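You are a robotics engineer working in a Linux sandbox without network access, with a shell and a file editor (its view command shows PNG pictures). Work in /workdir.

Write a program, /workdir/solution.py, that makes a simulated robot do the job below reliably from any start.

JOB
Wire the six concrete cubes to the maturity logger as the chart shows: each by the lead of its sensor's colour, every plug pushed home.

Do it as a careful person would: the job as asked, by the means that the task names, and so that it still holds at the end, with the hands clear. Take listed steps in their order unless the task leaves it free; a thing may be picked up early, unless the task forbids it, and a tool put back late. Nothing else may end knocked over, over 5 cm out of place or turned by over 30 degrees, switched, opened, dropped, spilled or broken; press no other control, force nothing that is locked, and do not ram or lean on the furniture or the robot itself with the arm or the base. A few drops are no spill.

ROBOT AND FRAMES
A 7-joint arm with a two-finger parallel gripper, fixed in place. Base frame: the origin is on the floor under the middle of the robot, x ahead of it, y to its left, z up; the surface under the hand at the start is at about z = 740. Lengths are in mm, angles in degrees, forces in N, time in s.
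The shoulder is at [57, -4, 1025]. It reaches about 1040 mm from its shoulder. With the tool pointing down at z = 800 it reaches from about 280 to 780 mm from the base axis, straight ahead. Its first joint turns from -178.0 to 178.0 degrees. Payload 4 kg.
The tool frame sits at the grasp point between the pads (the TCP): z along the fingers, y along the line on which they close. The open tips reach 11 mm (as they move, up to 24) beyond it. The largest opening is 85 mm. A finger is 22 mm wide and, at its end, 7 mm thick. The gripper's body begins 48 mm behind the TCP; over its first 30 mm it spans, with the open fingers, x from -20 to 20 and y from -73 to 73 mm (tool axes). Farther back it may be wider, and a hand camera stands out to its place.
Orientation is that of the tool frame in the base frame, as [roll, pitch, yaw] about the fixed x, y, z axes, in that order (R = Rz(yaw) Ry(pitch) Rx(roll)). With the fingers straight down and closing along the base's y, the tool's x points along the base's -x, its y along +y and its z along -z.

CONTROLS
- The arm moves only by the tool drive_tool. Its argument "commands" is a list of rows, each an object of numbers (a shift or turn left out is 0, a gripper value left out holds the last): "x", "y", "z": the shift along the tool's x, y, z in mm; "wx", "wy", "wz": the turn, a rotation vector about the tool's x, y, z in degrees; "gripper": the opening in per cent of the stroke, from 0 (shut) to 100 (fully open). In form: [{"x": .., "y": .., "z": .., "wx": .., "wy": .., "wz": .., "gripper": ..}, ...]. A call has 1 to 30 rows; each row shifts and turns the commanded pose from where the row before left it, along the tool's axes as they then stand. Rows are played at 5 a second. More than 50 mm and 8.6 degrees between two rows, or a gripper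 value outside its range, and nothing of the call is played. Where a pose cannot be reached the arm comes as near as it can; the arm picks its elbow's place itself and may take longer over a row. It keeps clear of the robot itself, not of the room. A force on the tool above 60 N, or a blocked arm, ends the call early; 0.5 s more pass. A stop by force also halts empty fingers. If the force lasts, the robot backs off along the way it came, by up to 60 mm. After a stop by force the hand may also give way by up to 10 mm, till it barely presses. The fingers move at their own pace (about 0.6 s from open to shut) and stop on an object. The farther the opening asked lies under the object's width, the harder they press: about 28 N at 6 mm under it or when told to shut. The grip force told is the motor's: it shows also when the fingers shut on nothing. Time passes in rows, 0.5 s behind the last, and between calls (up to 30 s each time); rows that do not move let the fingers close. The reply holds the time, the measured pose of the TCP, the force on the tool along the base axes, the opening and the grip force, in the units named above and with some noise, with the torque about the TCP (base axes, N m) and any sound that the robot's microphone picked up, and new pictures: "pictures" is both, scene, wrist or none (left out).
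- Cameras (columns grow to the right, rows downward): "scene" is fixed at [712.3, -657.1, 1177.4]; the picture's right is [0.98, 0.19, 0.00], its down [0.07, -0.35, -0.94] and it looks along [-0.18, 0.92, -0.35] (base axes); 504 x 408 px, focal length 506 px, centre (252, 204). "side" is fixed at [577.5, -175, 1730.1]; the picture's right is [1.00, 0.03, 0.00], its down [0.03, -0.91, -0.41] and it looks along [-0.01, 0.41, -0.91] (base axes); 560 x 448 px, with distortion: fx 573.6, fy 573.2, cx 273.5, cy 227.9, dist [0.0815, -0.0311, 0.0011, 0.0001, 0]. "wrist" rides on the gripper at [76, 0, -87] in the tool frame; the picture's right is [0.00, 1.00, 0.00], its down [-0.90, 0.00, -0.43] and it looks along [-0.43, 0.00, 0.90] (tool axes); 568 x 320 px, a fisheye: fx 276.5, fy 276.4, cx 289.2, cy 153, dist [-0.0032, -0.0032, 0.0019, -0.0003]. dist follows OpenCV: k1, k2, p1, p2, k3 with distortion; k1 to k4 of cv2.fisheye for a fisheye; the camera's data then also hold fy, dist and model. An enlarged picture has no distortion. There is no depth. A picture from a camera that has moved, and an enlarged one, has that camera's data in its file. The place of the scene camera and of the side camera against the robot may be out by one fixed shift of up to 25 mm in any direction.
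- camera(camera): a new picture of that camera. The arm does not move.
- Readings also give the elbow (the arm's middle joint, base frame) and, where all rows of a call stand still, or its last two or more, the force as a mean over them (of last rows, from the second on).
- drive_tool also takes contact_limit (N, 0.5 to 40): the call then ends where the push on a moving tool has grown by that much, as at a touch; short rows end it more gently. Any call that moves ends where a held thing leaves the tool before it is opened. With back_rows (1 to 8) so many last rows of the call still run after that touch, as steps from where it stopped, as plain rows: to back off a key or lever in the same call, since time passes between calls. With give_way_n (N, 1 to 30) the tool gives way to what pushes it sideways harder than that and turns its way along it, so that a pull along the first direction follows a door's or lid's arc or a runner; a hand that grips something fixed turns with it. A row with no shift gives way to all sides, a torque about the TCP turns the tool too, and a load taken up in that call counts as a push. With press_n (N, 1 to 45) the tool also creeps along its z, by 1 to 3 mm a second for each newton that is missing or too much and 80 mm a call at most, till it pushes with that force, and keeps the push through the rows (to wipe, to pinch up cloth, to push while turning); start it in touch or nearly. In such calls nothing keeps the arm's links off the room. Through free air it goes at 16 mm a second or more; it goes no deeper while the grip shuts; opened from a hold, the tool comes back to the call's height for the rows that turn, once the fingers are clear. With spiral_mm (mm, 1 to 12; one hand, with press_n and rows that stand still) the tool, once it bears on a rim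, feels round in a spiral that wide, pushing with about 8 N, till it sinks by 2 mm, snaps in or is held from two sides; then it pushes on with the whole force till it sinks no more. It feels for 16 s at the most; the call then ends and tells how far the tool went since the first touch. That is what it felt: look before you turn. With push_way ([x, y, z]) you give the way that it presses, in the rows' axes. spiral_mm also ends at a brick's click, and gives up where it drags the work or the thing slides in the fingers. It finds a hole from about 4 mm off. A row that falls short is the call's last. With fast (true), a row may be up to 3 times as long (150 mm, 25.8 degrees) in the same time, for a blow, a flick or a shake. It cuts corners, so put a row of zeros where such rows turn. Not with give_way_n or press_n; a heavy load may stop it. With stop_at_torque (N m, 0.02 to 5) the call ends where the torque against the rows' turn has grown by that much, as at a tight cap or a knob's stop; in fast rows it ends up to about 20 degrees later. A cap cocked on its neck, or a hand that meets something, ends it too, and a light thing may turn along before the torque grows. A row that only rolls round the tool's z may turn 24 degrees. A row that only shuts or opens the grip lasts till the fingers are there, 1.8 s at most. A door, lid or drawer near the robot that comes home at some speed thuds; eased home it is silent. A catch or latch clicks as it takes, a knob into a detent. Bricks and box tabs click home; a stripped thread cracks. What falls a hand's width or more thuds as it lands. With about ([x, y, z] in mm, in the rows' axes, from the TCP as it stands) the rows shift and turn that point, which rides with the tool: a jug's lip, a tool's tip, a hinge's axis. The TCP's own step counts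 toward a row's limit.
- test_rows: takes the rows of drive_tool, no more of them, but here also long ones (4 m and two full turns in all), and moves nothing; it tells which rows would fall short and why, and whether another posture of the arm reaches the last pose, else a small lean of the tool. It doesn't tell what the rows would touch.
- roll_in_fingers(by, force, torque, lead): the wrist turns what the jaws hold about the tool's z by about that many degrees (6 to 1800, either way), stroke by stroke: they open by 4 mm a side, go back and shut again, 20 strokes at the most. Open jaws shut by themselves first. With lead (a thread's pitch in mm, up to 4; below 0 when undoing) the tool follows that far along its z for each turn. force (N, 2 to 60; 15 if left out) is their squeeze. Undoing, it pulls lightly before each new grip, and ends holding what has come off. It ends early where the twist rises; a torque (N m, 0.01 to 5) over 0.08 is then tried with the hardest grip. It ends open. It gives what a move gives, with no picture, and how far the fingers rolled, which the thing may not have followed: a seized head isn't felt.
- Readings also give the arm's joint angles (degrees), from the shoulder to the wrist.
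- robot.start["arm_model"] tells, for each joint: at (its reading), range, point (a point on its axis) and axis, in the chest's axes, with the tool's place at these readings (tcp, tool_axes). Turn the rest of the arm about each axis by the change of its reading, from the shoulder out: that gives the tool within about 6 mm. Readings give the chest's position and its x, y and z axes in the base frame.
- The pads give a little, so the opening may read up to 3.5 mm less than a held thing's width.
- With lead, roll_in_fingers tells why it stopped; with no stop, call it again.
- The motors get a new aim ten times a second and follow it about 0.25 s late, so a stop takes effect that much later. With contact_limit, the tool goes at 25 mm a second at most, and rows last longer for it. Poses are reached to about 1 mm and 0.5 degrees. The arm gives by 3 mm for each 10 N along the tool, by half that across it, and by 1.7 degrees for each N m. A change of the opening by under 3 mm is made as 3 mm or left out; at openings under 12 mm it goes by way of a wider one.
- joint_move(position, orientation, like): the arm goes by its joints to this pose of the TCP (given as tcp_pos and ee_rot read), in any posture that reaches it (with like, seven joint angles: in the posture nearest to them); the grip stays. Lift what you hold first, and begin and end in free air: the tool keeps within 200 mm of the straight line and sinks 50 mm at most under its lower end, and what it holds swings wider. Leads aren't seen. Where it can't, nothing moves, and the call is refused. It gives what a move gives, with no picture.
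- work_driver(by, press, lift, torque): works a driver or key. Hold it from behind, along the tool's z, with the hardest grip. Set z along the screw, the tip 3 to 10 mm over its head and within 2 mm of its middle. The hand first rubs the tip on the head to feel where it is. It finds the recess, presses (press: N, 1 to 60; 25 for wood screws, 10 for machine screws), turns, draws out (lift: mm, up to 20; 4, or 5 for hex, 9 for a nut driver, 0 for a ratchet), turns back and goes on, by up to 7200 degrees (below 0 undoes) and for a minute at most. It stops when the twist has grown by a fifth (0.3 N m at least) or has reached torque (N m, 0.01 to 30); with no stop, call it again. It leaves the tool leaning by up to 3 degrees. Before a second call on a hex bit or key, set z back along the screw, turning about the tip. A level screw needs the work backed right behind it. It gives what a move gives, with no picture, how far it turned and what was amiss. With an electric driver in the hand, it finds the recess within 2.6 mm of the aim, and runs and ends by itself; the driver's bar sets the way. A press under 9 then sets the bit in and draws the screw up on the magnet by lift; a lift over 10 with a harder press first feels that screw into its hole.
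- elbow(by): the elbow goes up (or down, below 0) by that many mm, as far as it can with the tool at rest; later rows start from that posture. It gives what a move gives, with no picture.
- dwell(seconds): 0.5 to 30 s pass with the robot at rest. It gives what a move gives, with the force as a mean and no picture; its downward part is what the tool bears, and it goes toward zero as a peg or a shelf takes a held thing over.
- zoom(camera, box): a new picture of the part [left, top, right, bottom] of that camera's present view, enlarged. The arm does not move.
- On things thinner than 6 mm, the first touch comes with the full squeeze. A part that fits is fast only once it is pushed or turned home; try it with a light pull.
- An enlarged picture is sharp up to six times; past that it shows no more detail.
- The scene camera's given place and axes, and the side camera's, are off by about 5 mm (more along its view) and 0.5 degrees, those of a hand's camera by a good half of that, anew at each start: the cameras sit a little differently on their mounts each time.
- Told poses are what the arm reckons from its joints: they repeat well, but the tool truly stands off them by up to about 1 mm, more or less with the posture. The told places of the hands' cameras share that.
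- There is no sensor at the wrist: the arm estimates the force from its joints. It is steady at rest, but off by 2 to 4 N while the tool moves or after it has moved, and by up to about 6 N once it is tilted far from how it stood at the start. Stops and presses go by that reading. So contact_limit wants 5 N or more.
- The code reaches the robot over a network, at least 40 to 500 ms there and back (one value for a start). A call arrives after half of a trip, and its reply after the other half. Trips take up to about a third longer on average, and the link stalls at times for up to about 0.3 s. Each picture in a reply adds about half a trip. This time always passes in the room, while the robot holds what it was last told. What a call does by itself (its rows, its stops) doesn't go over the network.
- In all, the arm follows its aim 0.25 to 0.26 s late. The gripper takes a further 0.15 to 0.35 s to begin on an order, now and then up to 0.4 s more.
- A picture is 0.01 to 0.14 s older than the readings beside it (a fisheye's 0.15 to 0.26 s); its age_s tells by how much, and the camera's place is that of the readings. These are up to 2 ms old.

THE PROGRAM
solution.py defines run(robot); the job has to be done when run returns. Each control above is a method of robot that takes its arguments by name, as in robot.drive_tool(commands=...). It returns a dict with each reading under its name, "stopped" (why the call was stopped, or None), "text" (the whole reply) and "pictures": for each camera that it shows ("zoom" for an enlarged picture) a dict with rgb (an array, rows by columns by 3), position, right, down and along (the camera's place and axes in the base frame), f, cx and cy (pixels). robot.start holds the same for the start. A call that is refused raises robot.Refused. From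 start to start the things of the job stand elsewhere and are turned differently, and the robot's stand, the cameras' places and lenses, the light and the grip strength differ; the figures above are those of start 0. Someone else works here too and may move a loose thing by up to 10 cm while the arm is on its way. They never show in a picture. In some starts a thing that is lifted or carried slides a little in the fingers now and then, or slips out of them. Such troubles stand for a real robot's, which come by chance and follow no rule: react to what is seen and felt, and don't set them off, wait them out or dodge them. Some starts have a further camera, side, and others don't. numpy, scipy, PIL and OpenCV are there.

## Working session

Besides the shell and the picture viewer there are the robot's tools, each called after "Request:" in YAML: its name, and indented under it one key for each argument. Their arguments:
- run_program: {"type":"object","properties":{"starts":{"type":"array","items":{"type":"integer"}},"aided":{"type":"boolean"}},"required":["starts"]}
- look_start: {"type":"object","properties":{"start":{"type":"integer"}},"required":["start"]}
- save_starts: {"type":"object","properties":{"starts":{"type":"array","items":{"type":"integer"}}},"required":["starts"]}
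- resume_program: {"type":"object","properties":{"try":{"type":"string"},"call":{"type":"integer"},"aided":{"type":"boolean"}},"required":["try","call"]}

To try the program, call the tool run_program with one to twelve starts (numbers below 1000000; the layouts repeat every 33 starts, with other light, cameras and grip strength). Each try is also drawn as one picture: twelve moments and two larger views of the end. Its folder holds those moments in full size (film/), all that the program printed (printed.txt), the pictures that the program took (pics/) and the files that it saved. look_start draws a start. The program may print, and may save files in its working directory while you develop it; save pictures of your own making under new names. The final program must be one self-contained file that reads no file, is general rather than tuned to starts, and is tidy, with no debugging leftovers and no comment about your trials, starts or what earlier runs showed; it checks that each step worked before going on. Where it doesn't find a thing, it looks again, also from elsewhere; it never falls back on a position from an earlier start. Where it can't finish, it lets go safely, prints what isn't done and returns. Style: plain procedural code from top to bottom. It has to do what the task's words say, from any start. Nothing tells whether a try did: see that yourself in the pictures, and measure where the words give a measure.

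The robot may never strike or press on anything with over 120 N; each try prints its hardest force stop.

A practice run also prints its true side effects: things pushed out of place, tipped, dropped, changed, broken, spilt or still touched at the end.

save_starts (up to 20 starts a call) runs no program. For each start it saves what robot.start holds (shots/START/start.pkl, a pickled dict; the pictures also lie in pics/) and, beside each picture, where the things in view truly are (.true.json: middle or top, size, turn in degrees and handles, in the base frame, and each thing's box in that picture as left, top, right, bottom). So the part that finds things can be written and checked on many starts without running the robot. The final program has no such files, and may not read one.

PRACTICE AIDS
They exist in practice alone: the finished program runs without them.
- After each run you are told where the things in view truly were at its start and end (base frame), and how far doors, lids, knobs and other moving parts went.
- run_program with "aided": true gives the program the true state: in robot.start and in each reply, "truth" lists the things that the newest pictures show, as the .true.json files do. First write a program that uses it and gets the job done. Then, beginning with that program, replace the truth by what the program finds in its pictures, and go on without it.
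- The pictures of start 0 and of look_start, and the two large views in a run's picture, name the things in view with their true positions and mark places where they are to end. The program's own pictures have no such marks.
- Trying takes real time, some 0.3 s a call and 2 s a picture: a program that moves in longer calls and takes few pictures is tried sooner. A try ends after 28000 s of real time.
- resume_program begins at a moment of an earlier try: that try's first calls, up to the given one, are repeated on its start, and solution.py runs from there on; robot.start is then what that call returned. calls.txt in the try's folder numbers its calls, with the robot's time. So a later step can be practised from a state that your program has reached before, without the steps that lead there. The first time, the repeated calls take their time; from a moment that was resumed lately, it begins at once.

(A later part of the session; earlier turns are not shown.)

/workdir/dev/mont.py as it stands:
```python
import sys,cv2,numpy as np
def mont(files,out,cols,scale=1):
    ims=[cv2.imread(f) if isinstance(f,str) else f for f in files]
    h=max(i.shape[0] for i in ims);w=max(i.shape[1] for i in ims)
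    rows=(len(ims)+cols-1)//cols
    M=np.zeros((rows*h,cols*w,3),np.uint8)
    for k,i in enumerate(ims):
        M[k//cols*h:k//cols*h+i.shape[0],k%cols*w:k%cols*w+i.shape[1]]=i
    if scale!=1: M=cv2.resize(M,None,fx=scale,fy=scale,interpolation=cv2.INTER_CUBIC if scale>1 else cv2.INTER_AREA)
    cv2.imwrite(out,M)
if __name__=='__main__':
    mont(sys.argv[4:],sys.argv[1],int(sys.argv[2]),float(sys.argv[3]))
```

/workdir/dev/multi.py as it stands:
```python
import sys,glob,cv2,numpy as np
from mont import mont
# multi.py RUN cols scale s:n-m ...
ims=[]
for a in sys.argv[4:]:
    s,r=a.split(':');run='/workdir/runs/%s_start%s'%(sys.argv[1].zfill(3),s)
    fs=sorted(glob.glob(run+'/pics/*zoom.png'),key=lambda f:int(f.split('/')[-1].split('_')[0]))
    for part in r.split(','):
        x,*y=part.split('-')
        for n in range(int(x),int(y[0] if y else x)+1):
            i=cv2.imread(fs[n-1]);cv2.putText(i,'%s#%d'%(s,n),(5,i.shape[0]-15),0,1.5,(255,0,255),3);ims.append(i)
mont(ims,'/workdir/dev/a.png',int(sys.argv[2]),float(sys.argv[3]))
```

```bash
cd /workdir; python3 dev/sm.py 27 49 53 70 83 71 47 | cut -c1-400
```

```text
START 47
 L18 #13 bL: c fs T HP b..*=0.1
 L37 #20 bS: c fs T(9.4,0,0.51) T(w6.8) c T HP b....*=0.2
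 L67 #30 wL: c T HP b...*=0.3
 L84 #37 wS: c T HpP b....*=0.4
 L103 #45 rL: c fs T HP b...*=0.4
 L124 #52 rS: c fs T HP b..*=0.5
 L144 #59 pL: c fs T HP b....*=-0.0
 L166 #66 pS: c T HP b......*=0.2
 L186 #73 yL: c fs T HP b....*=0.1
 L208 #80 yS: c T HP b....*=0.1
 L226 #87 gL: c fs T(0.6,11,0.70)s T(t2.6)l T HP b...*=0.1
 L259 #96 gS: c fs T(9.6,-1,0.58) T HP b..*=0.2  [t 1496]
START 49
 L18 #13 wL: c T(t2.5)s T(7.8,-1,0.94) T(6.2,-1,0.81) T(6.8,-1,1.03)s T(6.4,-1,1.05) T HP b...*=-0.1
 L49 #24 wS: c T HP b...*=-0.2
 L66 #31 bL: c fs T HP b...*=0.1
 L87 #38 bS: c T HP b.....*=-0.0
 L106 #45 pL: c fs T HP b...*=0.1
 L127 #52 pS: c fs T HP b......*=-0.0
 L151 #59 gL: c T HP b....*=-0.2
 L169 #66 gS: c T HP b....*=-0.3
 L187 #73 yL: c T HP b....*=-0.3
 L205 #80 yS: c T HP b.....*=-0.0
 L224 #87 rL: c T HP b....*=-0.0
 L242 #94 rS: c fs T(w0.0) c n0 c fs T(-22.6,-1,0.63) T(-21.0,-1,0.66) T(-15.4,-1,0.53)l T(-10.4,-4,0.48) T(-10.2,-2,0.46) T(-8.8,0,0.44)s T(w1.6) c f(t3.6)s T(w0.0) c T HP b.....*=0.5  [t 1920]
START 53
 L18 #13 wL: c fs T HP b.....*=0.7
 L40 #20 wS: c T HP b....*=-0.4
 L58 #27 pL: c f(t2.6)s T(4.8,-3,0.77) T HP b....*=-0.1
 L82 #35 pS: c fs T(11.8,-2,0.45) T(w6.8) c fs T(7.6,-2,0.81) T(4.2,-1,0.75) HP b.....*=0.4
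 L119 #46 rL: c T HP b....*=0.1
 L137 #53 rS: c fs T(w6.8) c fs T HP b...*=-0.0
 L168 #62 bL: c fs T HP b...*=-0.1
 L189 #69 bS: c f(t3.9)s T HP b....*=0.1
 L211 #76 gL: c ~ dl f(w0.0)(t6.8) c f(t6.3)s T(w0.0) c f(w0.0)(t8.4) c dl f(w18.1)s T(15.8,-2,0.57) T(13.6,0,0.31) T(w2.4) c T HP b.....*=-0.0
 L289 #98 gS: c T HP b....*=-0.1
 L310 #106 yL: R c T HP b....*=-0.0
 L329 #113 yS: c T HP b.....*=0.1 R R  [t 1949]
START 70
 L18 #13 bL: c fs T(3.6,-2,0.84) HP b....*=-0.0
 L39 #20 bS: c fs T(w6.5) c T HP b....*=0.1
 L67 #29 gL: c fs T(t3.9)s T HP b...*=-0.1
 L92 #36 gS: c T HP b....*=0.5
 L110 #43 wL: c f(w0.0)(t6.4) c T HP b....*=0.1
 L134 #52 wS: c T HP b.............0 b.............0 b.............0=1.5 wS=3.0 U(11.50)(sl-3.2 z8.8 F-1.7) sw70s T HP b.............*=10.2 wS=10.3 U(11.50)(sl-1.2 z16.4 F0) sw72s T HP b....*=0.4
 L242 #81 pL: c f(t3.5)l T H(0.6,14,1.03)pps T(3.4,-2,0.81) HP b...*=-0.2
 L275 #93 pS: c fs T HP b....!..*=0.3
 L300 #100 rL: c fs T HP b....*=-0.2
 L322 #107 rS: c f(t3.4)s T(-5.6,-15,0.74) T HP b....*=0.2
 L346 #115 yL: c T HP b....*=-0.0
 L364 #122 yS: c ~ dl fl fl T HP b....*=0.5 bS? <cube again 0.64 [73,-8,0]> bS=0.3 <moved b70>  [t 2320]
START 71
 L18 #13 bL: c fs T(3.6,1,0.85) HP b....*=-0.0
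 L39 #20 bS: c f <FORCE [-11,16,2] [126,122,823]> <STOPPED None>L! c fs T H(4.2,10,1.03)P b.....*=1.0
 L73 #29 wL: c dl T HP b...*=-0.1
 L103 #39 wS: c T HP b..*=0.5
 L119 #46 rL: c fs T(-10.0,-1,0.78) T HP b...*=0.1
 L142 #54 rS: c fs T(1.4,-7,0.81) HP b....*=1.1
 L166 #62 gL: c ~ d(t4.0)l T HP b...*=0.1
 L190 #70 gS: c fs T(w2.3) c T HP b..*=0.3
 L216 #79 pL: c T HP b....*=0.1
 L234 #86 pS: c T HP b......*=0.4
 L254 #93 yL: c T HP b....*=0.2
 L272 #100 yS: c g0 c ~ dl ~ ~ dl T H(m0.52)l <cube again 0.80 [0,0,0]> T H(m0.48)(1.6,10,0.72)ppppppps T H(m0.48)pP b.....*=3.2 yS=3.4 U(12.50)(sl-1.0 z7.8 F1.3) sw69s T HP b.....*=0.2  [t 1912]
START 83
 L18 #13 bL: c fs T HP b...*=0.3
 L38 #20 bS: c fs T(w5.2) c T HP b.....*=0.4
 L67 #29 pL: c f(t2.9)s T HP b....*=-0.2
 L89 #36 pS: c fs T HP b.....*=0.2
 L112 #43 wL: c T HP b....*=0.2
 L130 #50 wS: c fs T(6.8,-1,0.99) T HP b....*=-0.0
 L154 #58 gL: c T HP b....*=-0.1
 L175 #66 gS: c fs T(7.0,-2,0.72) T HP b....*=0.1
 L199 #74 rL: c fs T(6.6,-7,0.79) T(-6.4,-7,0.78) T HP b....*=-0.1
 L225 #83 rS: c T HP b...*=0.2
 L242 #90 yL: c T HP b.....*=0.1
 L261 #97 yS: c ~ fl T HP b....*=0.3  [t 1613]
```

```bash
cd /workdir; sed -n 214,262p runs/027_start54/log.txt | grep -v "  bear\|   way" | cut -c1-170; cd dev; python3 multi.py 27 6 0.55 54:78-95
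```

```text
1030 #77 == white logger
1052 #78 white [((0.87), [-168.0, 91.0, 746.0], -22), ((0.68), [-153.0, 123.0, 746.0], -18)] ('plugging', 28, [-16.0, 50.0, 0.0], False)
1075 #79  near [((0.71), [-0.5, -0.3], 1), ((0.45), [-51.9, -8.5], 0), ((0.41), [48.0, 5.2], -34), ((0.39), [28.4, 50.8], 142)]
1075 #79  grasp ('plugging', 15, False, None)
1082 #79  take plugging touch -0.37 width 11.60 miss 1.21 up 1.20
1084 #80  grip -0.60 -3 1.07
1100 #81  hole facing -90.00 0.36 [1.3, 0.7] fit 0.40 4 0.93
1106 #82  poke [1.0, 0.0] depth 8.56 fit 0.80 9 1.02 tip [3.2, 0.7, -8.6]
1111 #82  boot 6.40 [-0.2, -0.3, -0.4]
1123 #82  push 6.40 click 1
1128 #84  seat white logger None match 0.28 rise None off 4.10
1135 #85  seat white logger -90 match 0.36 rise 4.30 off 0.20
1141 #86  seat white logger -125 match 0.65 rise 4.10 off 1.28
1152 #86  pull 11.60 2.49
1158 #88  pulled -0.20 5.00 0.94 [-2.5, -0.1, 9.7] [-0.9, 0.3, -0.6] 11.60
1166 #89  swept None 70.09 [-0.8, -0.9, 1.2]
1169 #90  spot [-0.0, 150.0] turn 75.00 cost 15.02
1186 #90  laid True 1.19 11.60 swing True
1194 #90  take plugging touch 0.33 width 11.60 miss 1.76 up 1.20
1196 #91  grip -4.40 -7 1.06
1211 #92  hole facing -90.00 0.33 [2.0, 1.4] fit -3.00 -2 0.84
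1216 #93  poke [1.0, 0.0] depth 0.91 fit -3.40 -6 1.02 tip [-0.8, 0.1, -0.4]
1222 #94  poke [1.2, 0.0] depth 7.77 fit -3.60 -5 0.91 tip [1.9, 0.3, -7.5]
1226 #94  boot 6.80 [-0.1, -0.1, -0.6]
1238 #94  push 6.80 click 1
1244 #96  seat white logger None match 0.30 rise None off 0.57
1250 #97  seat white logger -90 match 0.36 rise 3.20 off 0.57
```

View /workdir/dev/a.png

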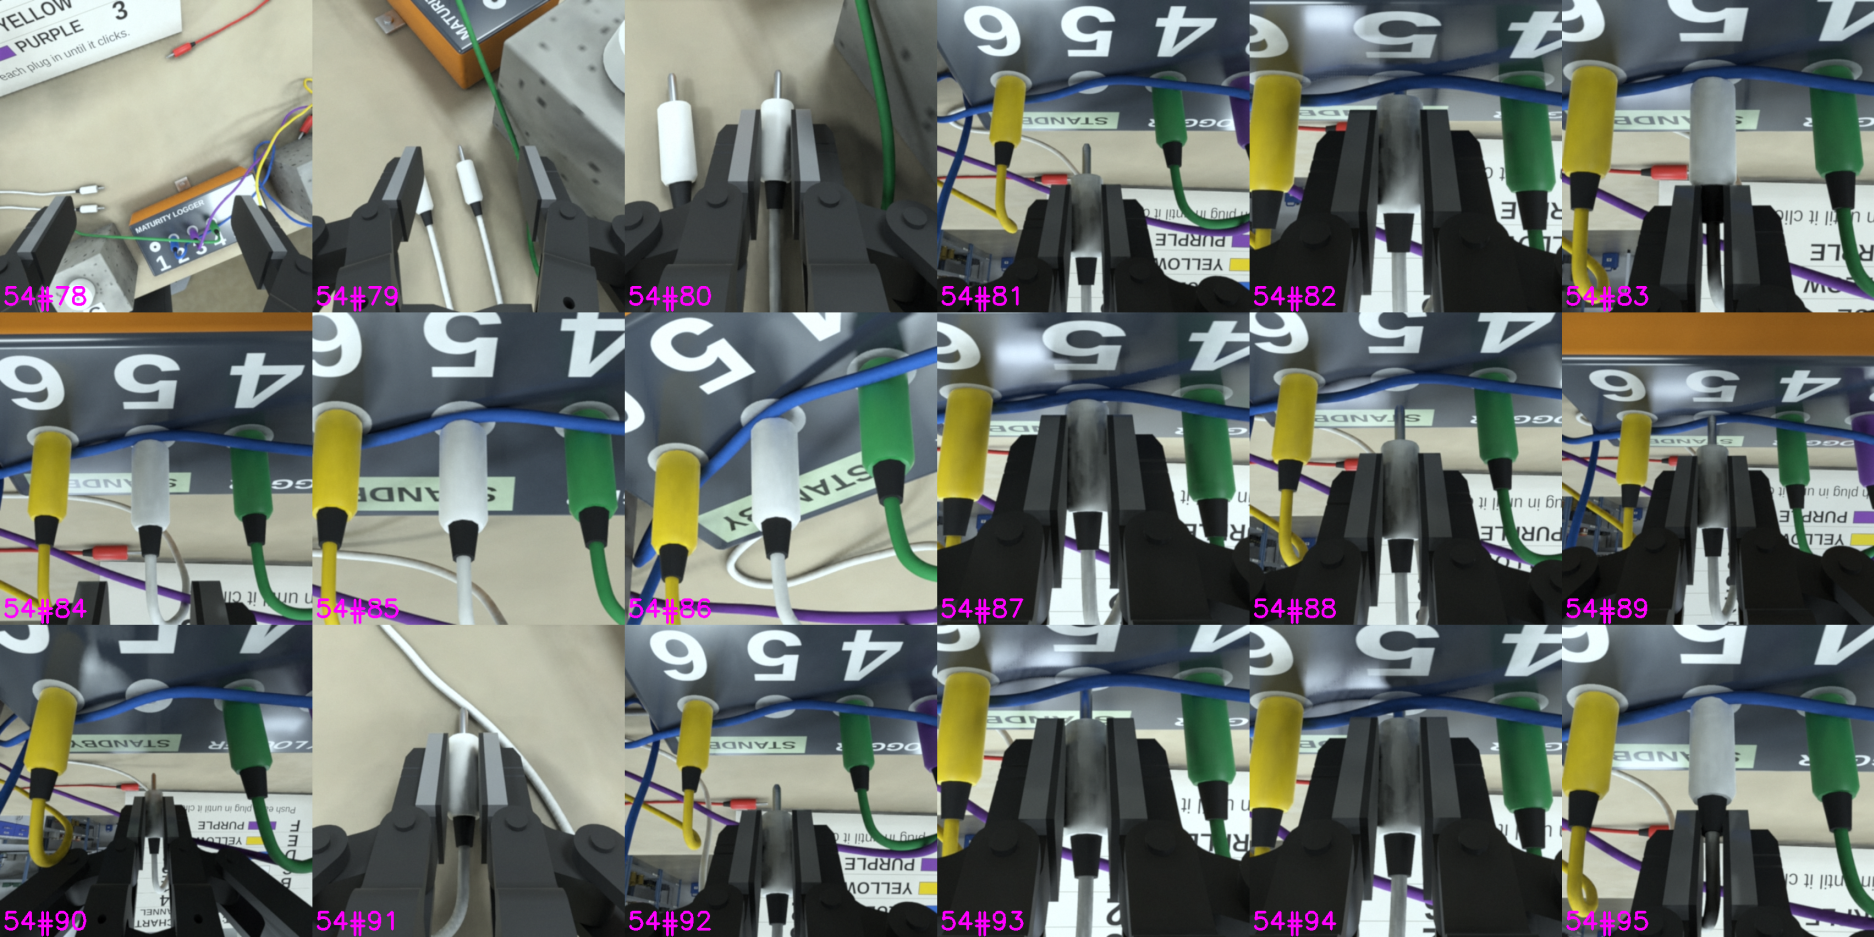

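```bash
cd /workdir; sed -n 128,204p runs/027_start56/log.txt | grep -v "  bear\|   way" | cut -c1-170; cd dev; python3 multi.py 27 6 0.55 56:57-72,80-81
```

```text
742 #52 == purple sensor
758 #53 purple [((0.94), [138.0, 103.0, 746.0], -43)] ('fetching', 68, [0.0, 10.0, 0.0], False)
773 #54  near [((0.91), [-0.3, 1.4], 3)]
773 #54  grasp ('fetching', 59, False, np.False_)
784 #54  take fetching touch 0.54 width 11.50 miss 4.51 up 3.60
785 #54  spot [0.0, 130.0] turn 0.00 cost 11.16
794 #54  laid True 1.46 11.50 swing False
807 #55  near [((0.95), [6.1, -5.0], -13)]
807 #55  grasp ('fetching', 75, False, True)
816 #56  near [((0.91), [0.3, 3.4], -1)]
816 #56  grasp ('fetching', 66, False, True)
826 #56  take fetching touch 3.34 width 11.50 miss 4.88 up 3.60
828 #56  spot [0.0, 130.0] turn 15.00 cost 3.69
834 #56  laid True 1.39 12.00 swing True
844 #56  take plugging touch 0.63 width 12.00 miss 2.54 up 1.20
845 #57  grip 5.00 13 0.84
853 #57  take plugging touch 0.53 width 12.00 miss 2.08 up 1.20
854 #58  grip -4.00 1 0.65
870 #59  hole facing -70.00 0.97 [0.4, -0.5] fit -0.40 1 0.71
877 #60  poke [1.0, 0.0] depth 2.71 fit -0.40 5 0.73 tip [3.4, 0.1, -2.5]
883 #61  poke [1.0, 0.0] depth 2.25 fit -0.60 5 0.73 tip [0.6, -0.4, -1.9]
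889 #62  poke [1.8, 1.0] depth 2.05 fit -0.40 5 0.73 tip [1.1, 1.1, -2.1]
896 #63  poke [-1.0, 0.5] depth 2.15 fit -0.60 4 0.73 tip [-0.8, 1.0, -1.9]
902 #64  poke [-1.2, -1.0] depth 1.96 fit -0.60 3 0.71 tip [-2.0, -1.5, -2.1]
908 #65  poke [2.2, -1.5] depth 2.38 fit -0.80 4 0.66 tip [3.4, -1.2, -2.1]
915 #66  poke [1.5, -2.0] depth 2.06 fit -0.60 6 0.63 tip [1.8, -2.2, -2.2]
917 #66  spot [0.0, 130.0] turn 0.00 cost 0.72
936 #66  laid True 4.98 12.50 swing False
946 #67  near [((1.0), [-1.1, 6.1], -15)]
946 #67  grasp ('fetching', 62, False, True)
956 #67  take fetching touch 0.59 width 11.50 miss 2.27 up 1.20
958 #67  spot [0.0, 130.0] turn 15.00 cost 3.51
965 #67  laid True 1.03 11.50 swing True
973 #67  take plugging touch 0.73 width 12.00 miss 2.19 up 1.20
975 #68  grip -17.20 1 0.81
983 #68  take plugging touch 0.73 width 11.50 miss 2.18 up 1.20
984 #69  grip -7.60 -2 0.73
993 #69  take plugging touch 0.73 width 12.00 miss 2.14 up 1.20
994 #70  grip -3.80 -1 0.60
996 #70  spot [-60.0, 110.0] turn 0.00 cost 7.44
1002 #70  laid True 0.76 12.00 swing True
1010 #70  take plugging touch 0.53 width 12.00 miss 1.91 up 1.20
1012 #71  grip -2.00 -1 0.62
1014 #71  spot [-160.0, 90.0] turn 0.00 cost 8.15
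1022 #71  laid True 2.64 11.50 swing False
1032 #72  near [((0.96), [-1.0, -17.9], -43)]
1032 #72  grasp ('fetching', 66, False, np.False_)
1045 #73  near []
1082 #77 purple [((0.77), [-44.0, 37.0, 797.0], -44)] None
1168 #86 == green logger
```

View /workdir/dev/a.png

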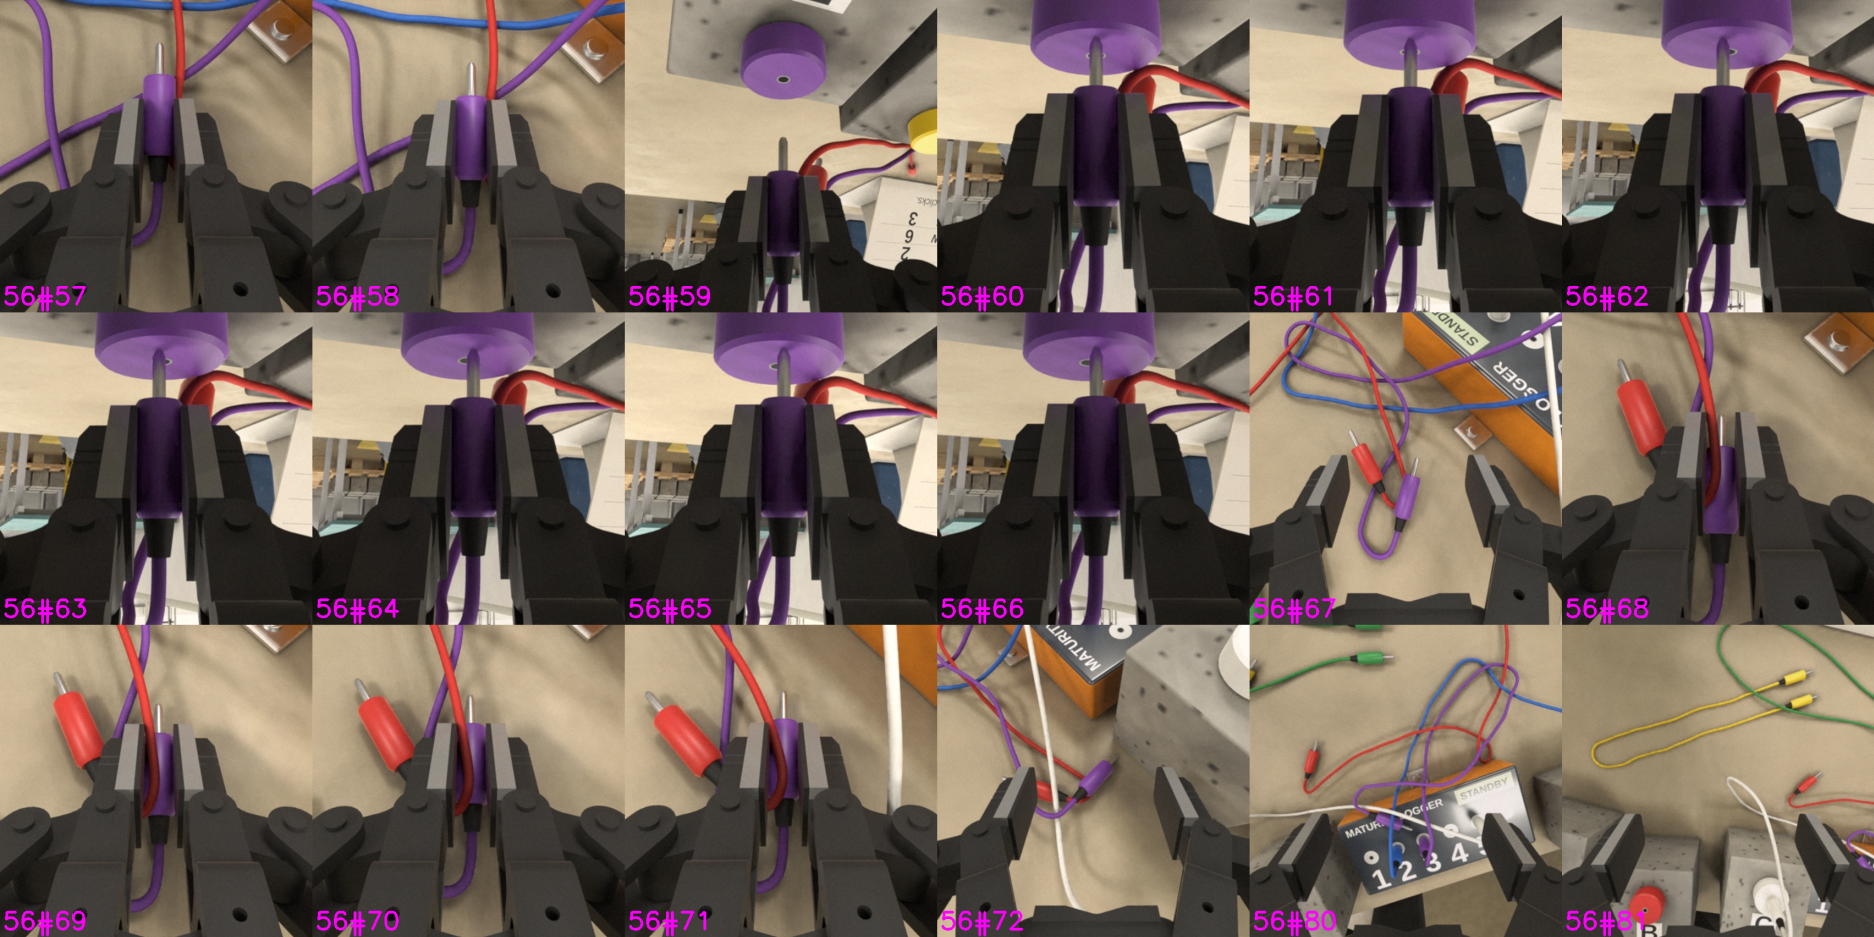

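```bash
cd /workdir; sed -n 240,345p runs/027_start59/log.txt | grep -v "  bear" | cut -c1-170; cd dev; python3 multi.py 27 6 0.55 59:86,93-115
```

```text
1380 #92 == yellow sensor
1380 #92   way 25.71 25.71 n 5 turn 160.63 flips 0 top 1019.77 q [-24.0, 14.0, 0.0, 98.0, -0.0, 50.0, 0.0]
1396 #93 yellow [((0.91), [-162.0, 154.0, 746.0], 66)] ('fetching', 62, [0.0, 20.0, 0.0], False)
1403 #93   way 15.51 15.51 n 2 turn -0.22 flips 0 top 1019.50 q [-29.0, 24.0, -35.0, 116.0, 44.0, 33.0, -61.0]
1411 #94  near [((0.98), [-0.1, -0.3], 2)]
1411 #94  grasp ('fetching', 52, False, True)
1423 #94  take fetching touch 1.19 width 11.60 miss 2.57 up 1.20
1424 #94  spot [-100.0, 270.0] turn 0.00 cost 10.49
1424 #94   way 15.68 22.41 n 2 turn 0.07 flips 0 top 835.00 q [21.0, 45.0, 44.0, 107.0, 102.0, -22.0, -125.0]
1434 #94  laid True 1.36 11.60 swing True
1442 #94  take plugging touch 1.13 width 0.00 miss 3.43 up 1.20
1446 #94   way 12.36 12.36 n 2 turn -2.71 flips 0 top 1019.77 q [28.0, 44.0, 96.0, 98.0, 122.0, -76.0, -130.0]
1457 #95 yellow [((0.52), [-98.0, 171.0, 746.0], 48)] ('fetching', 66, [0.0, 10.0, 0.0], False)
1463 #95   way 3.81 3.81 n 1 turn -17.44 flips 0 top 1028.42 q [31.0, 60.0, 77.0, 105.0, 113.0, -62.0, -155.0]
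1468 #96  near [((0.83), [0.3, -0.3], 1)]
1468 #96  grasp ('plugging', 30, False, None)
1471 #96   way 46.86 47.98 n 4 turn -14.94 flips 0 top 865.00 q [-25.0, 54.0, -60.0, 125.0, 100.0, 90.0, -150.0]
1487 #97  near [((0.91), [0.4, -1.0], 4)]
1487 #97  grasp ('fetching', 68, False, True)
1497 #97  take fetching touch 3.63 width 11.60 miss 4.13 up 1.20
1499 #97  spot [-40.0, 250.0] turn 0.00 cost 7.72
1499 #97   way 3.23 4.01 n 2 turn 0.09 flips 0 top 835.00 q [-31.0, 52.0, -40.0, 111.0, 108.0, 53.0, -130.0]
1507 #97  laid True 2.47 11.60 swing True
1516 #97  take plugging touch 1.03 width 0.00 miss 3.13 up 1.20
1519 #97   way 18.15 18.15 n 3 turn 21.88 flips 0 top 1019.77 q [-76.0, 44.0, -96.0, 98.0, 58.0, 76.0, -50.0]
1531 #98   way 3.30 3.30 n 1 turn 19.90 flips 0 top 1020.30 q [-58.0, 37.0, -83.0, 108.0, 53.0, 59.0, -48.0]
1538 #99   way 4.47 4.47 n 2 turn -33.51 flips 0 top 970.20 q [-65.0, 38.0, -47.0, 81.0, 36.0, 57.0, -26.0]
1546 #100   way 6.62 6.62 n 1 turn 2.91 flips 0 top 969.10 q [-116.0, 22.0, -101.0, 130.0, 41.0, 44.0, -46.0]
1553 #101   way 14.91 14.91 n 3 turn -24.66 flips 0 top 1050.00 q [-92.0, 33.0, -53.0, 86.0, 35.0, 58.0, -27.0]
1562 #102   way 10.24 10.24 n 3 turn 37.32 flips 0 top 1000.10 q [-58.0, 33.0, -55.0, 99.0, 42.0, 48.0, -35.0]
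1571 #103 yellow [((0.53), [-69.0, 189.0, 746.0], 53), ((0.44), [-137.0, 124.0, 746.0], 36)] ('fetching', 65, [0.0, 0.0, 0.0], False)
1576 #103   way 3.89 3.89 n 1 turn -31.95 flips 0 top 940.00 q [-42.0, 39.0, -49.0, 103.0, 35.0, 55.0, -76.0]
1582 #104  near [((0.42), [32.9, -43.0], -170)]
1582 #104  grasp ('fetching', 64, False, np.False_)
1585 #104   way 25.03 25.03 n 3 turn 179.99 flips 0 top 865.00 q [-32.0, 50.0, -19.0, 76.0, 3.0, 72.0, 142.0]
1602 #105  near [((0.38), [-31.9, 41.9], 171)]
1602 #105  grasp ('fetching', 65, False, True)
1606 #105   way 23.87 23.87 n 3 turn -179.14 flips 0 top 900.00 q [-26.0, 25.0, -34.0, 114.0, 47.0, 44.0, -92.0]
1624 #106  near [((0.36), [-0.1, -2.3], -4)]
1624 #106  grasp ('fetching', 53, False, True)
1634 #106  take fetching touch 1.13 width 2.70 miss 2.29 up 1.20
1638 #106   way 11.53 11.53 n 2 turn 32.91 flips 0 top 1019.77 q [-57.0, 18.0, -43.0, 98.0, 18.0, 52.0, -16.0]
1648 #107   way 1.17 1.17 n 1 turn 19.82 flips 0 top 1020.00 q [-38.0, 19.0, -43.0, 108.0, 22.0, 42.0, -20.0]
1654 #108   way 1.95 1.95 n 2 turn -33.49 flips 0 top 970.20 q [-53.0, 33.0, -25.0, 81.0, 19.0, 51.0, -14.0]
1663 #109   way 4.81 4.81 n 1 turn 2.95 flips 0 top 969.90 q [-35.0, -0.0, 0.0, 130.0, 0.0, 32.0, 0.0]
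1670 #110   way 11.27 11.27 n 4 turn -24.95 flips 0 top 1050.00 q [-60.0, 25.0, 0.0, 86.0, 0.0, 51.0, 0.0]
1680 #111   way 7.02 7.02 n 3 turn 37.29 flips 0 top 999.99 q [-23.0, 24.0, 0.0, 99.0, 0.0, 38.0, 0.0]
1689 #112 yellow [((0.47), [-71.0, 183.0, 746.0], -121)] ('fetching', 73, [0.0, 0.0, 0.0], False)
1694 #112   way 8.41 8.41 n 2 turn 171.12 flips 0 top 940.25 q [-30.0, 44.0, -22.0, 87.0, 19.0, 53.0, 151.0]
1706 #113  near [((0.43), [1.4, -1.3], -3)]
1706 #113  grasp ('fetching', 60, False, True)
1717 #113  take fetching touch 2.34 width 11.60 miss 3.51 up 3.60
1718 #113  spot [-200.0, 150.0] turn -15.00 cost 13.74
1718 #113   way 4.05 124.05 n 2 turn -15.00 flips 0 top 835.00 q [-21.0, 41.0, -22.0, 92.0, 9.0, 56.0, 128.0]
1720 #113   FORCE [-16.0, -32.0, 1.0] [-197.0, 152.0, 835.0]
1723 #113   STOPPED None
1726 #113  laid False 52.68 11.90 swing False
1731 #113   way 7.43 7.43 n 2 turn -156.11 flips 0 top 1019.77 q [-57.0, 18.0, -43.0, 98.0, 18.0, 52.0, -16.0]
1745 #114   way 1.18 1.18 n 1 turn 20.05 flips 0 top 1020.20 q [-38.0, 19.0, -43.0, 108.0, 22.0, 42.0, -20.0]
1751 #115 yellow [((0.7), [-112.0, 159.0, 746.0], 22)] ('plugging', 16, [0.0, 50.0, 0.0], False)
1756 #115   way 28.00 28.83 n 3 turn -63.89 flips 0 top 969.70 q [39.0, 32.0, 28.0, 113.0, 54.0, 45.0, -126.0]
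1768 #116  near [((0.79), [-0.3, 1.0], -2)]
1768 #116  grasp ('plugging', 7, False, None)
1777 #116  take plugging touch 0.53 width 12.40 miss 1.96 up 1.20
1778 #117  grip 0.60 -8 0.61
1780 #117  spot [-160.0, 210.0] turn 0.00 cost 5.55
1780 #117   way 3.48 4.87 n 3 turn -0.01 flips 0 top 870.00 q [34.0, 54.0, 19.0, 102.0, 55.0, 44.0, -140.0]
1785 #117   FORCE [-12.0, -16.0, 5.0] [-176.0, 204.0, 800.0]
1786 #117   STOPPED None
1789 #117  laid False 29.56 11.60 swing True
1794 #117   way 23.74 23.74 n 2 turn 48.37 flips 0 top 1019.77 q [-24.0, 14.0, 0.0, 98.0, 0.0, 50.0, 0.0]
1806 #118   way 0.39 0.39 n 1 turn 20.06 flips 0 top 1020.12 q [-5.0, 15.0, 0.0, 108.0, 0.0, 40.0, 0.0]
1813 #119 yellow [((0.75), [-124.0, 189.0, 746.0], 2)] ('fetching', 76, [0.0, 0.0, 0.0], False)
1818 #119   way 3.37 3.37 n 1 turn -82.95 flips 0 top 969.80 q [-10.0, 40.0, 0.0, 91.0, 0.0, 49.0, -78.0]
1826 #120  near [((0.36), [-0.3, 3.2], -1)]
1826 #120  grasp ('fetching', 65, False, True)
1837 #120  take fetching touch 6.34 width 11.90 miss 7.75 up 3.60
1838 #120  spot [-160.0, 230.0] turn 0.00 cost 4.23
1838 #120   way 2.52 2.52 n 2 turn -0.01 flips 0 top 835.00 q [-2.0, 43.0, 0.0, 84.0, 13.0, 53.0, -94.0]
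1842 #120   FORCE [-14.0, -14.0, 1.0] [-151.0, 230.0, 835.0]
1843 #120   STOPPED None
1846 #120  laid False 45.87 11.10 swing True
1850 #120   way 5.91 5.91 n 1 turn 64.71 flips 0 top 1019.77 q [-24.0, 14.0, 0.0, 98.0, 0.0, 50.0, 0.0]
1860 #121   way 0.39 0.39 n 1 turn 19.79 flips 0 top 1019.93 q [-5.0, 15.0, 0.0, 108.0, 0.0, 40.0, 0.0]
1867 #122 yellow [((0.77), [-143.0, 166.0, 746.0], 47)] ('fetching', 66, [0.0, 20.0, 0.0], False)
1872 #122   way 12.45 12.45 n 2 turn -38.26 flips 0 top 969.64 q [38.0, 50.0, 64.0, 113.0, -62.0, 37.0, 15.0]
1880 #123  near [((0.73), [-2.4, 2.8], -1)]
1880 #123  grasp ('fetching', 55, False, np.False_)
1891 #123  take fetching touch 0.99 width 12.40 miss 2.45 up 1.20
1893 #123  spot [-160.0, 210.0] turn -15.00 cost 6.82
1893 #123   way 15.55 135.55 n 2 turn -14.96 flips 0 top 835.00 q [43.0, 57.0, 57.0, 106.0, -43.0, 26.0, -30.0]
1902 #123  laid True 1.84 12.40 swing False
1908 #123   way 19.83 23.00 n 2 turn 0.33 flips 0 top 990.00 q [43.0, 29.0, 30.0, 106.0, 50.0, 47.0, -112.0]
1918 #124  near [((0.73), [-7.1, -13.7], -1)]
1918 #124  grasp ('fetching', 55, False, True)
1928 #124  take fetching touch 0.93 width 12.40 miss 2.14 up 1.20
1930 #124  spot [-160.0, 210.0] turn 0.00 cost 1.23
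1930 #124   way 0.92 2.86 n 1 turn 0.06 flips 0 top 806.73 q [29.0, 47.0, 21.0, 109.0, 59.0, 28.0, -130.0]
1936 #124  laid True 1.24 12.40 swing True
1944 #124  take plugging touch 0.83 width 0.00 miss 7.68 up 1.20
1948 #124   way 25.30 25.30 n 3 turn 35.83 flips 0 top 1019.77 q [28.0, 35.0, 84.0, 98.0, 133.0, -66.0, -139.0]
1961 #125   way 2.73 2.73 n 1 turn 19.61 flips 0 top 1027.75 q [49.0, 37.0, 83.0, 108.0, 127.0, -59.0, -132.0]
1968 #126 yellow [((0.71), [-167.0, 190.0, 746.0], 42)] ('fetching', 64, [10.0, 20.0, 0.0], False)
1974 #126   way 9.31 9.31 n 1 turn -33.99 flips 0 top 977.55 q [41.0, 50.0, 63.0, 111.0, 119.0, -37.0, -165.0]
1979 #127  near [((0.9), [-0.8, 0.4], 2)]
1979 #127  grasp ('fetching', 52, False, True)
```

View /workdir/dev/a.png

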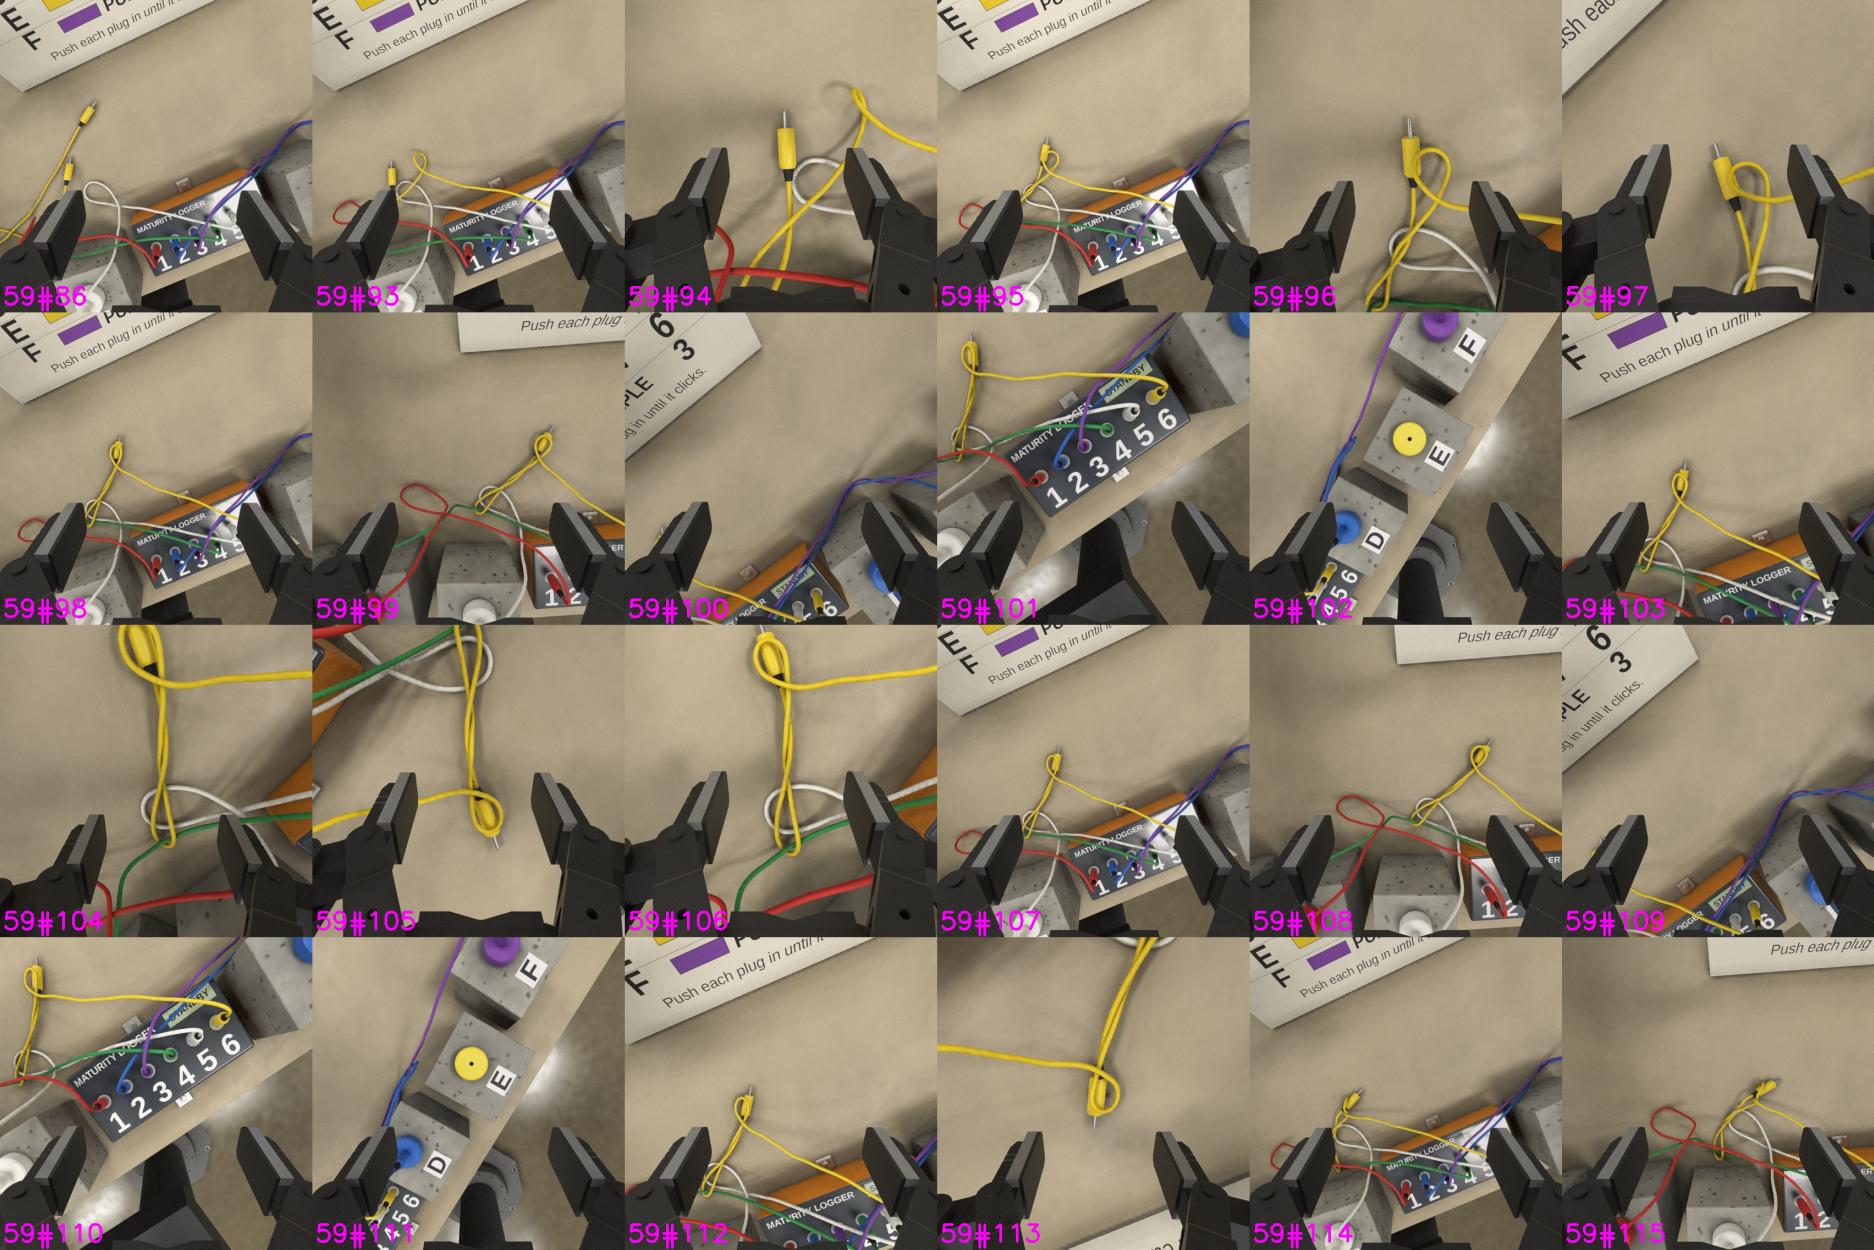

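```bash
cd /workdir; grep -h "order" runs/027_start{59,77,91,56,64}/log.txt; cd dev; python3 multi.py 27 4 0.8 59:11-13,43,50,57,64,71
```

```text
134 #13 order ['blue', 'white', 'green', 'red', 'purple', 'yellow'] ['r/p', 'y/g', 'g/y']
116 #13 order ['blue', 'purple', 'green', 'white', 'yellow', 'red'] ['r/p', 'g/w', 'p/r']
121 #13 order ['blue', 'purple', 'green', 'yellow', 'white', 'red'] ['y/w', 'g/w', 'w/g']
123 #13 order ['blue', 'white', 'purple', 'green', 'red', 'yellow'] ['g/y', 'b/r', 'p/r']
112 #13 order ['blue', 'white', 'purple', 'green', 'yellow', 'red'] []
```

View /workdir/dev/a.png

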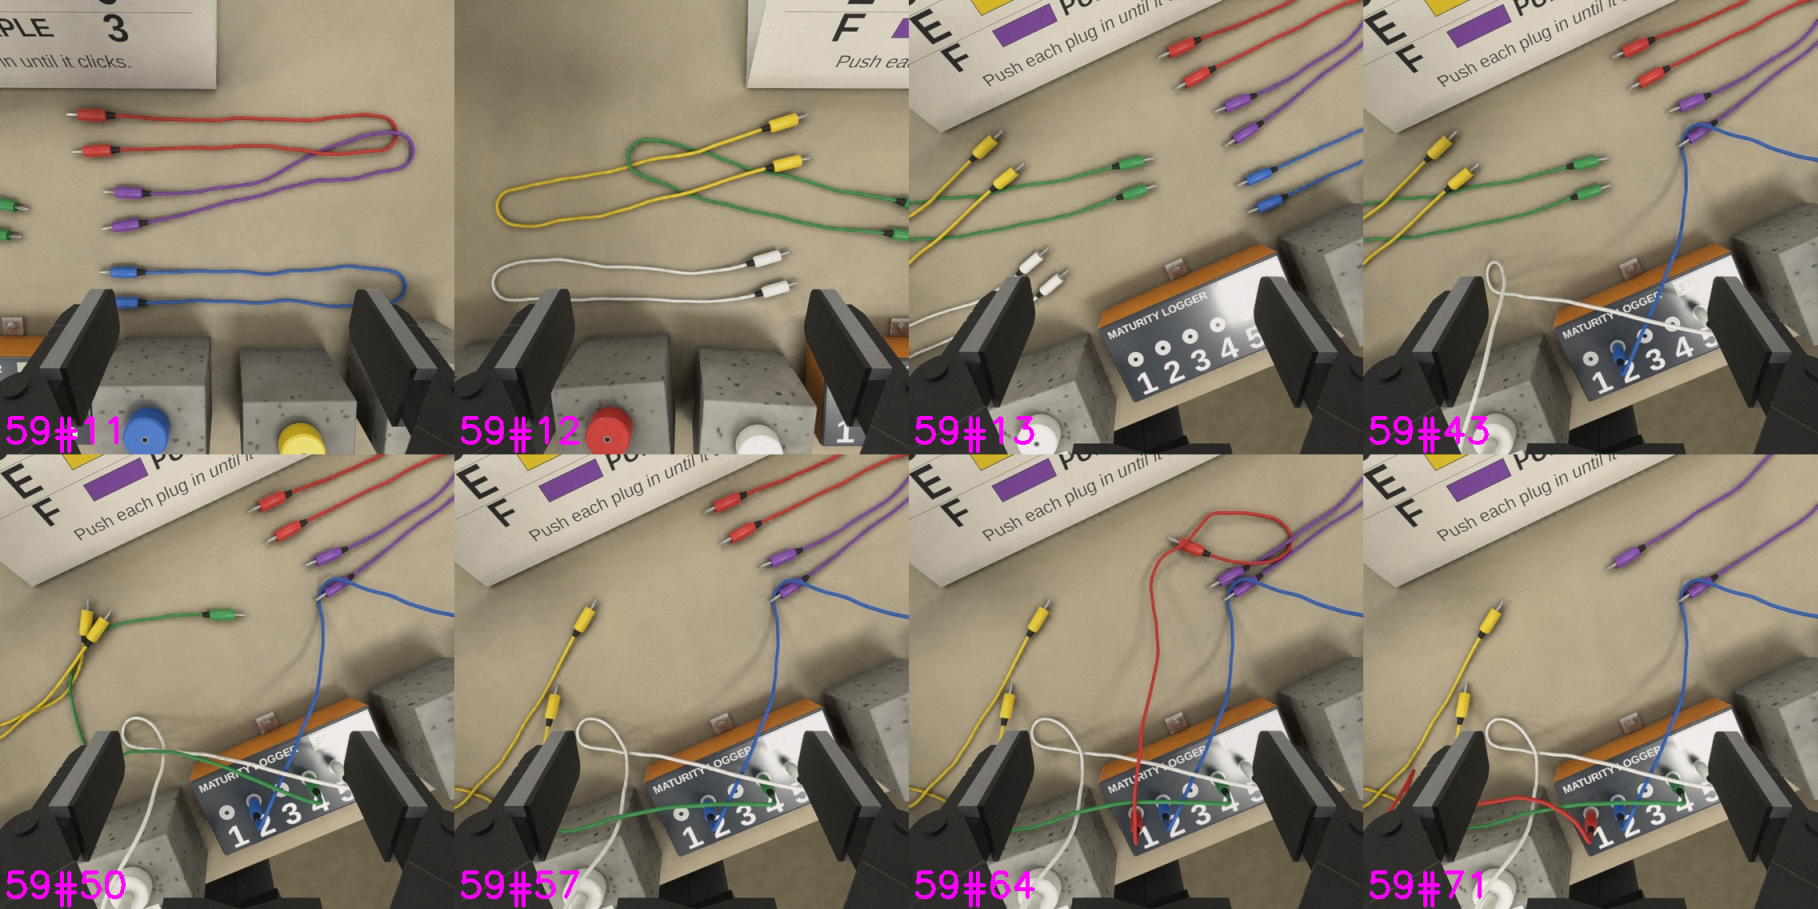

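```bash
cd /workdir; sed -n 292,345p runs/027_start77/log.txt | grep -v "  bear\|   way" | cut -c1-220; grep -n "limit" runs/027_start77/log.txt | cut -c1-200; cd dev; python3 multi.py 27 6 0.55 77:12,13,49,56,57,59,61,62,84-85,91-104
```

```text
1349 #90 == white sensor
1388 #95 white [((0.53), [-341.0, -59.0, 846.0], -2)] ('fetching', 72, [0.0, 20.0, 0.0], False)
1400 #96  near [((0.44), [-12.9, 6.0], 12), ((0.42), [9.4, 22.3], -90), ((0.39), [53.6, 59.7], 26)]
1400 #96  grasp ('fetching', 56, False, True)
1410 #96  take fetching touch -3.37 width 0.00 miss 2.15 up 1.20
1463 #104 white [((0.44), [-97.0, 65.0, 746.0], 154), ((0.4), [-383.0, 49.0, 746.0], 38)] ('fetching', 125, [-150.0, 50.0, 7.0], False)
1485 #105  near [((0.55), [-13.0, 19.9], 57)]
1485 #105  grasp ('fetching', 102, False, True)
1496 #106  near [((0.41), [21.5, -10.1], -29)]
1496 #106  grasp ('fetching', 71, False, True)
1519 #107  near []
1571 #115 white [((0.4), [-97.0, 66.0, 746.0], 154), ((0.36), [-243.0, 13.0, 746.0], -136)] ('fetching', 125, [150.0, 50.0, -7.0], False)
1589 #116  near [((0.54), [8.1, -11.6], 152)]
1589 #116  grasp ('fetching', 100, False, True)
1597 #117  near []
1672 #127 white [((0.53), [-237.0, 114.0, 746.0], 169), ((0.52), [-507.0, 18.0, 746.0], 54)] None
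1672 #127 white [((0.53), [-237.0, 114.0, 746.0], 169), ((0.52), [-507.0, 18.0, 746.0], 54)] ('fetching', 66, [0.0, 0.0, 0.0], False)
363:1797 #140   STOPPED the force on the tool passed its limit at 63 N (the readings are from after the stop); the commanded pose is now the measured one
409:2149 #175   DOWN stopped in row 4: the force on the tool passed its limit at 60 N (the readings are from after the stop); the commanded pose is now the measured one
425:2262 #187   DOWN stopped in row 7: the force on the tool passed its limit at 60 N (the readings are from after the stop); the commanded pose is now the measured one
452:2446 #208   DOWN stopped in row 7: the force on the tool passed its limit at 74 N (the readings are from after the stop); the commanded pose is now the measured one
468:2569 #220   DOWN stopped in row 3: the force on the tool passed its limit at 60 N (the readings are from after the stop); the commanded pose is now the measured one
484:2688 #232   DOWN stopped in row 3: the force on the tool passed its limit at 60 N (the readings are from after the stop); the commanded pose is now the measured one
517:2920 #256   DOWN stopped in row 4: the force on the tool passed its limit at 133 N (the readings are from after the stop); the commanded pose is now the measured one
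534:3038 #268   DOWN stopped in row 3: the force on the tool passed its limit at 64 N (the readings are from after the stop); the commanded pose is now the measured one
550:3151 #280   DOWN stopped in row 4: the force on the tool passed its limit at 115 N (the readings are from after the stop); the commanded pose is now the measured one
584:3404 #304   DOWN stopped in row 3: the force on the tool passed its limit at 91 N (the readings are from after the stop); the commanded pose is now the measured one
1590:9693 #975   DOWN stopped in row 3: the force on the tool passed its limit at 69 N (the readings are from after the stop); the commanded pose is now the measured one
1601:9774 #983   DOWN stopped in row 6: the force on the tool passed its limit at 67 N (the readings are from after the stop); the commanded pose is now the measured one
```

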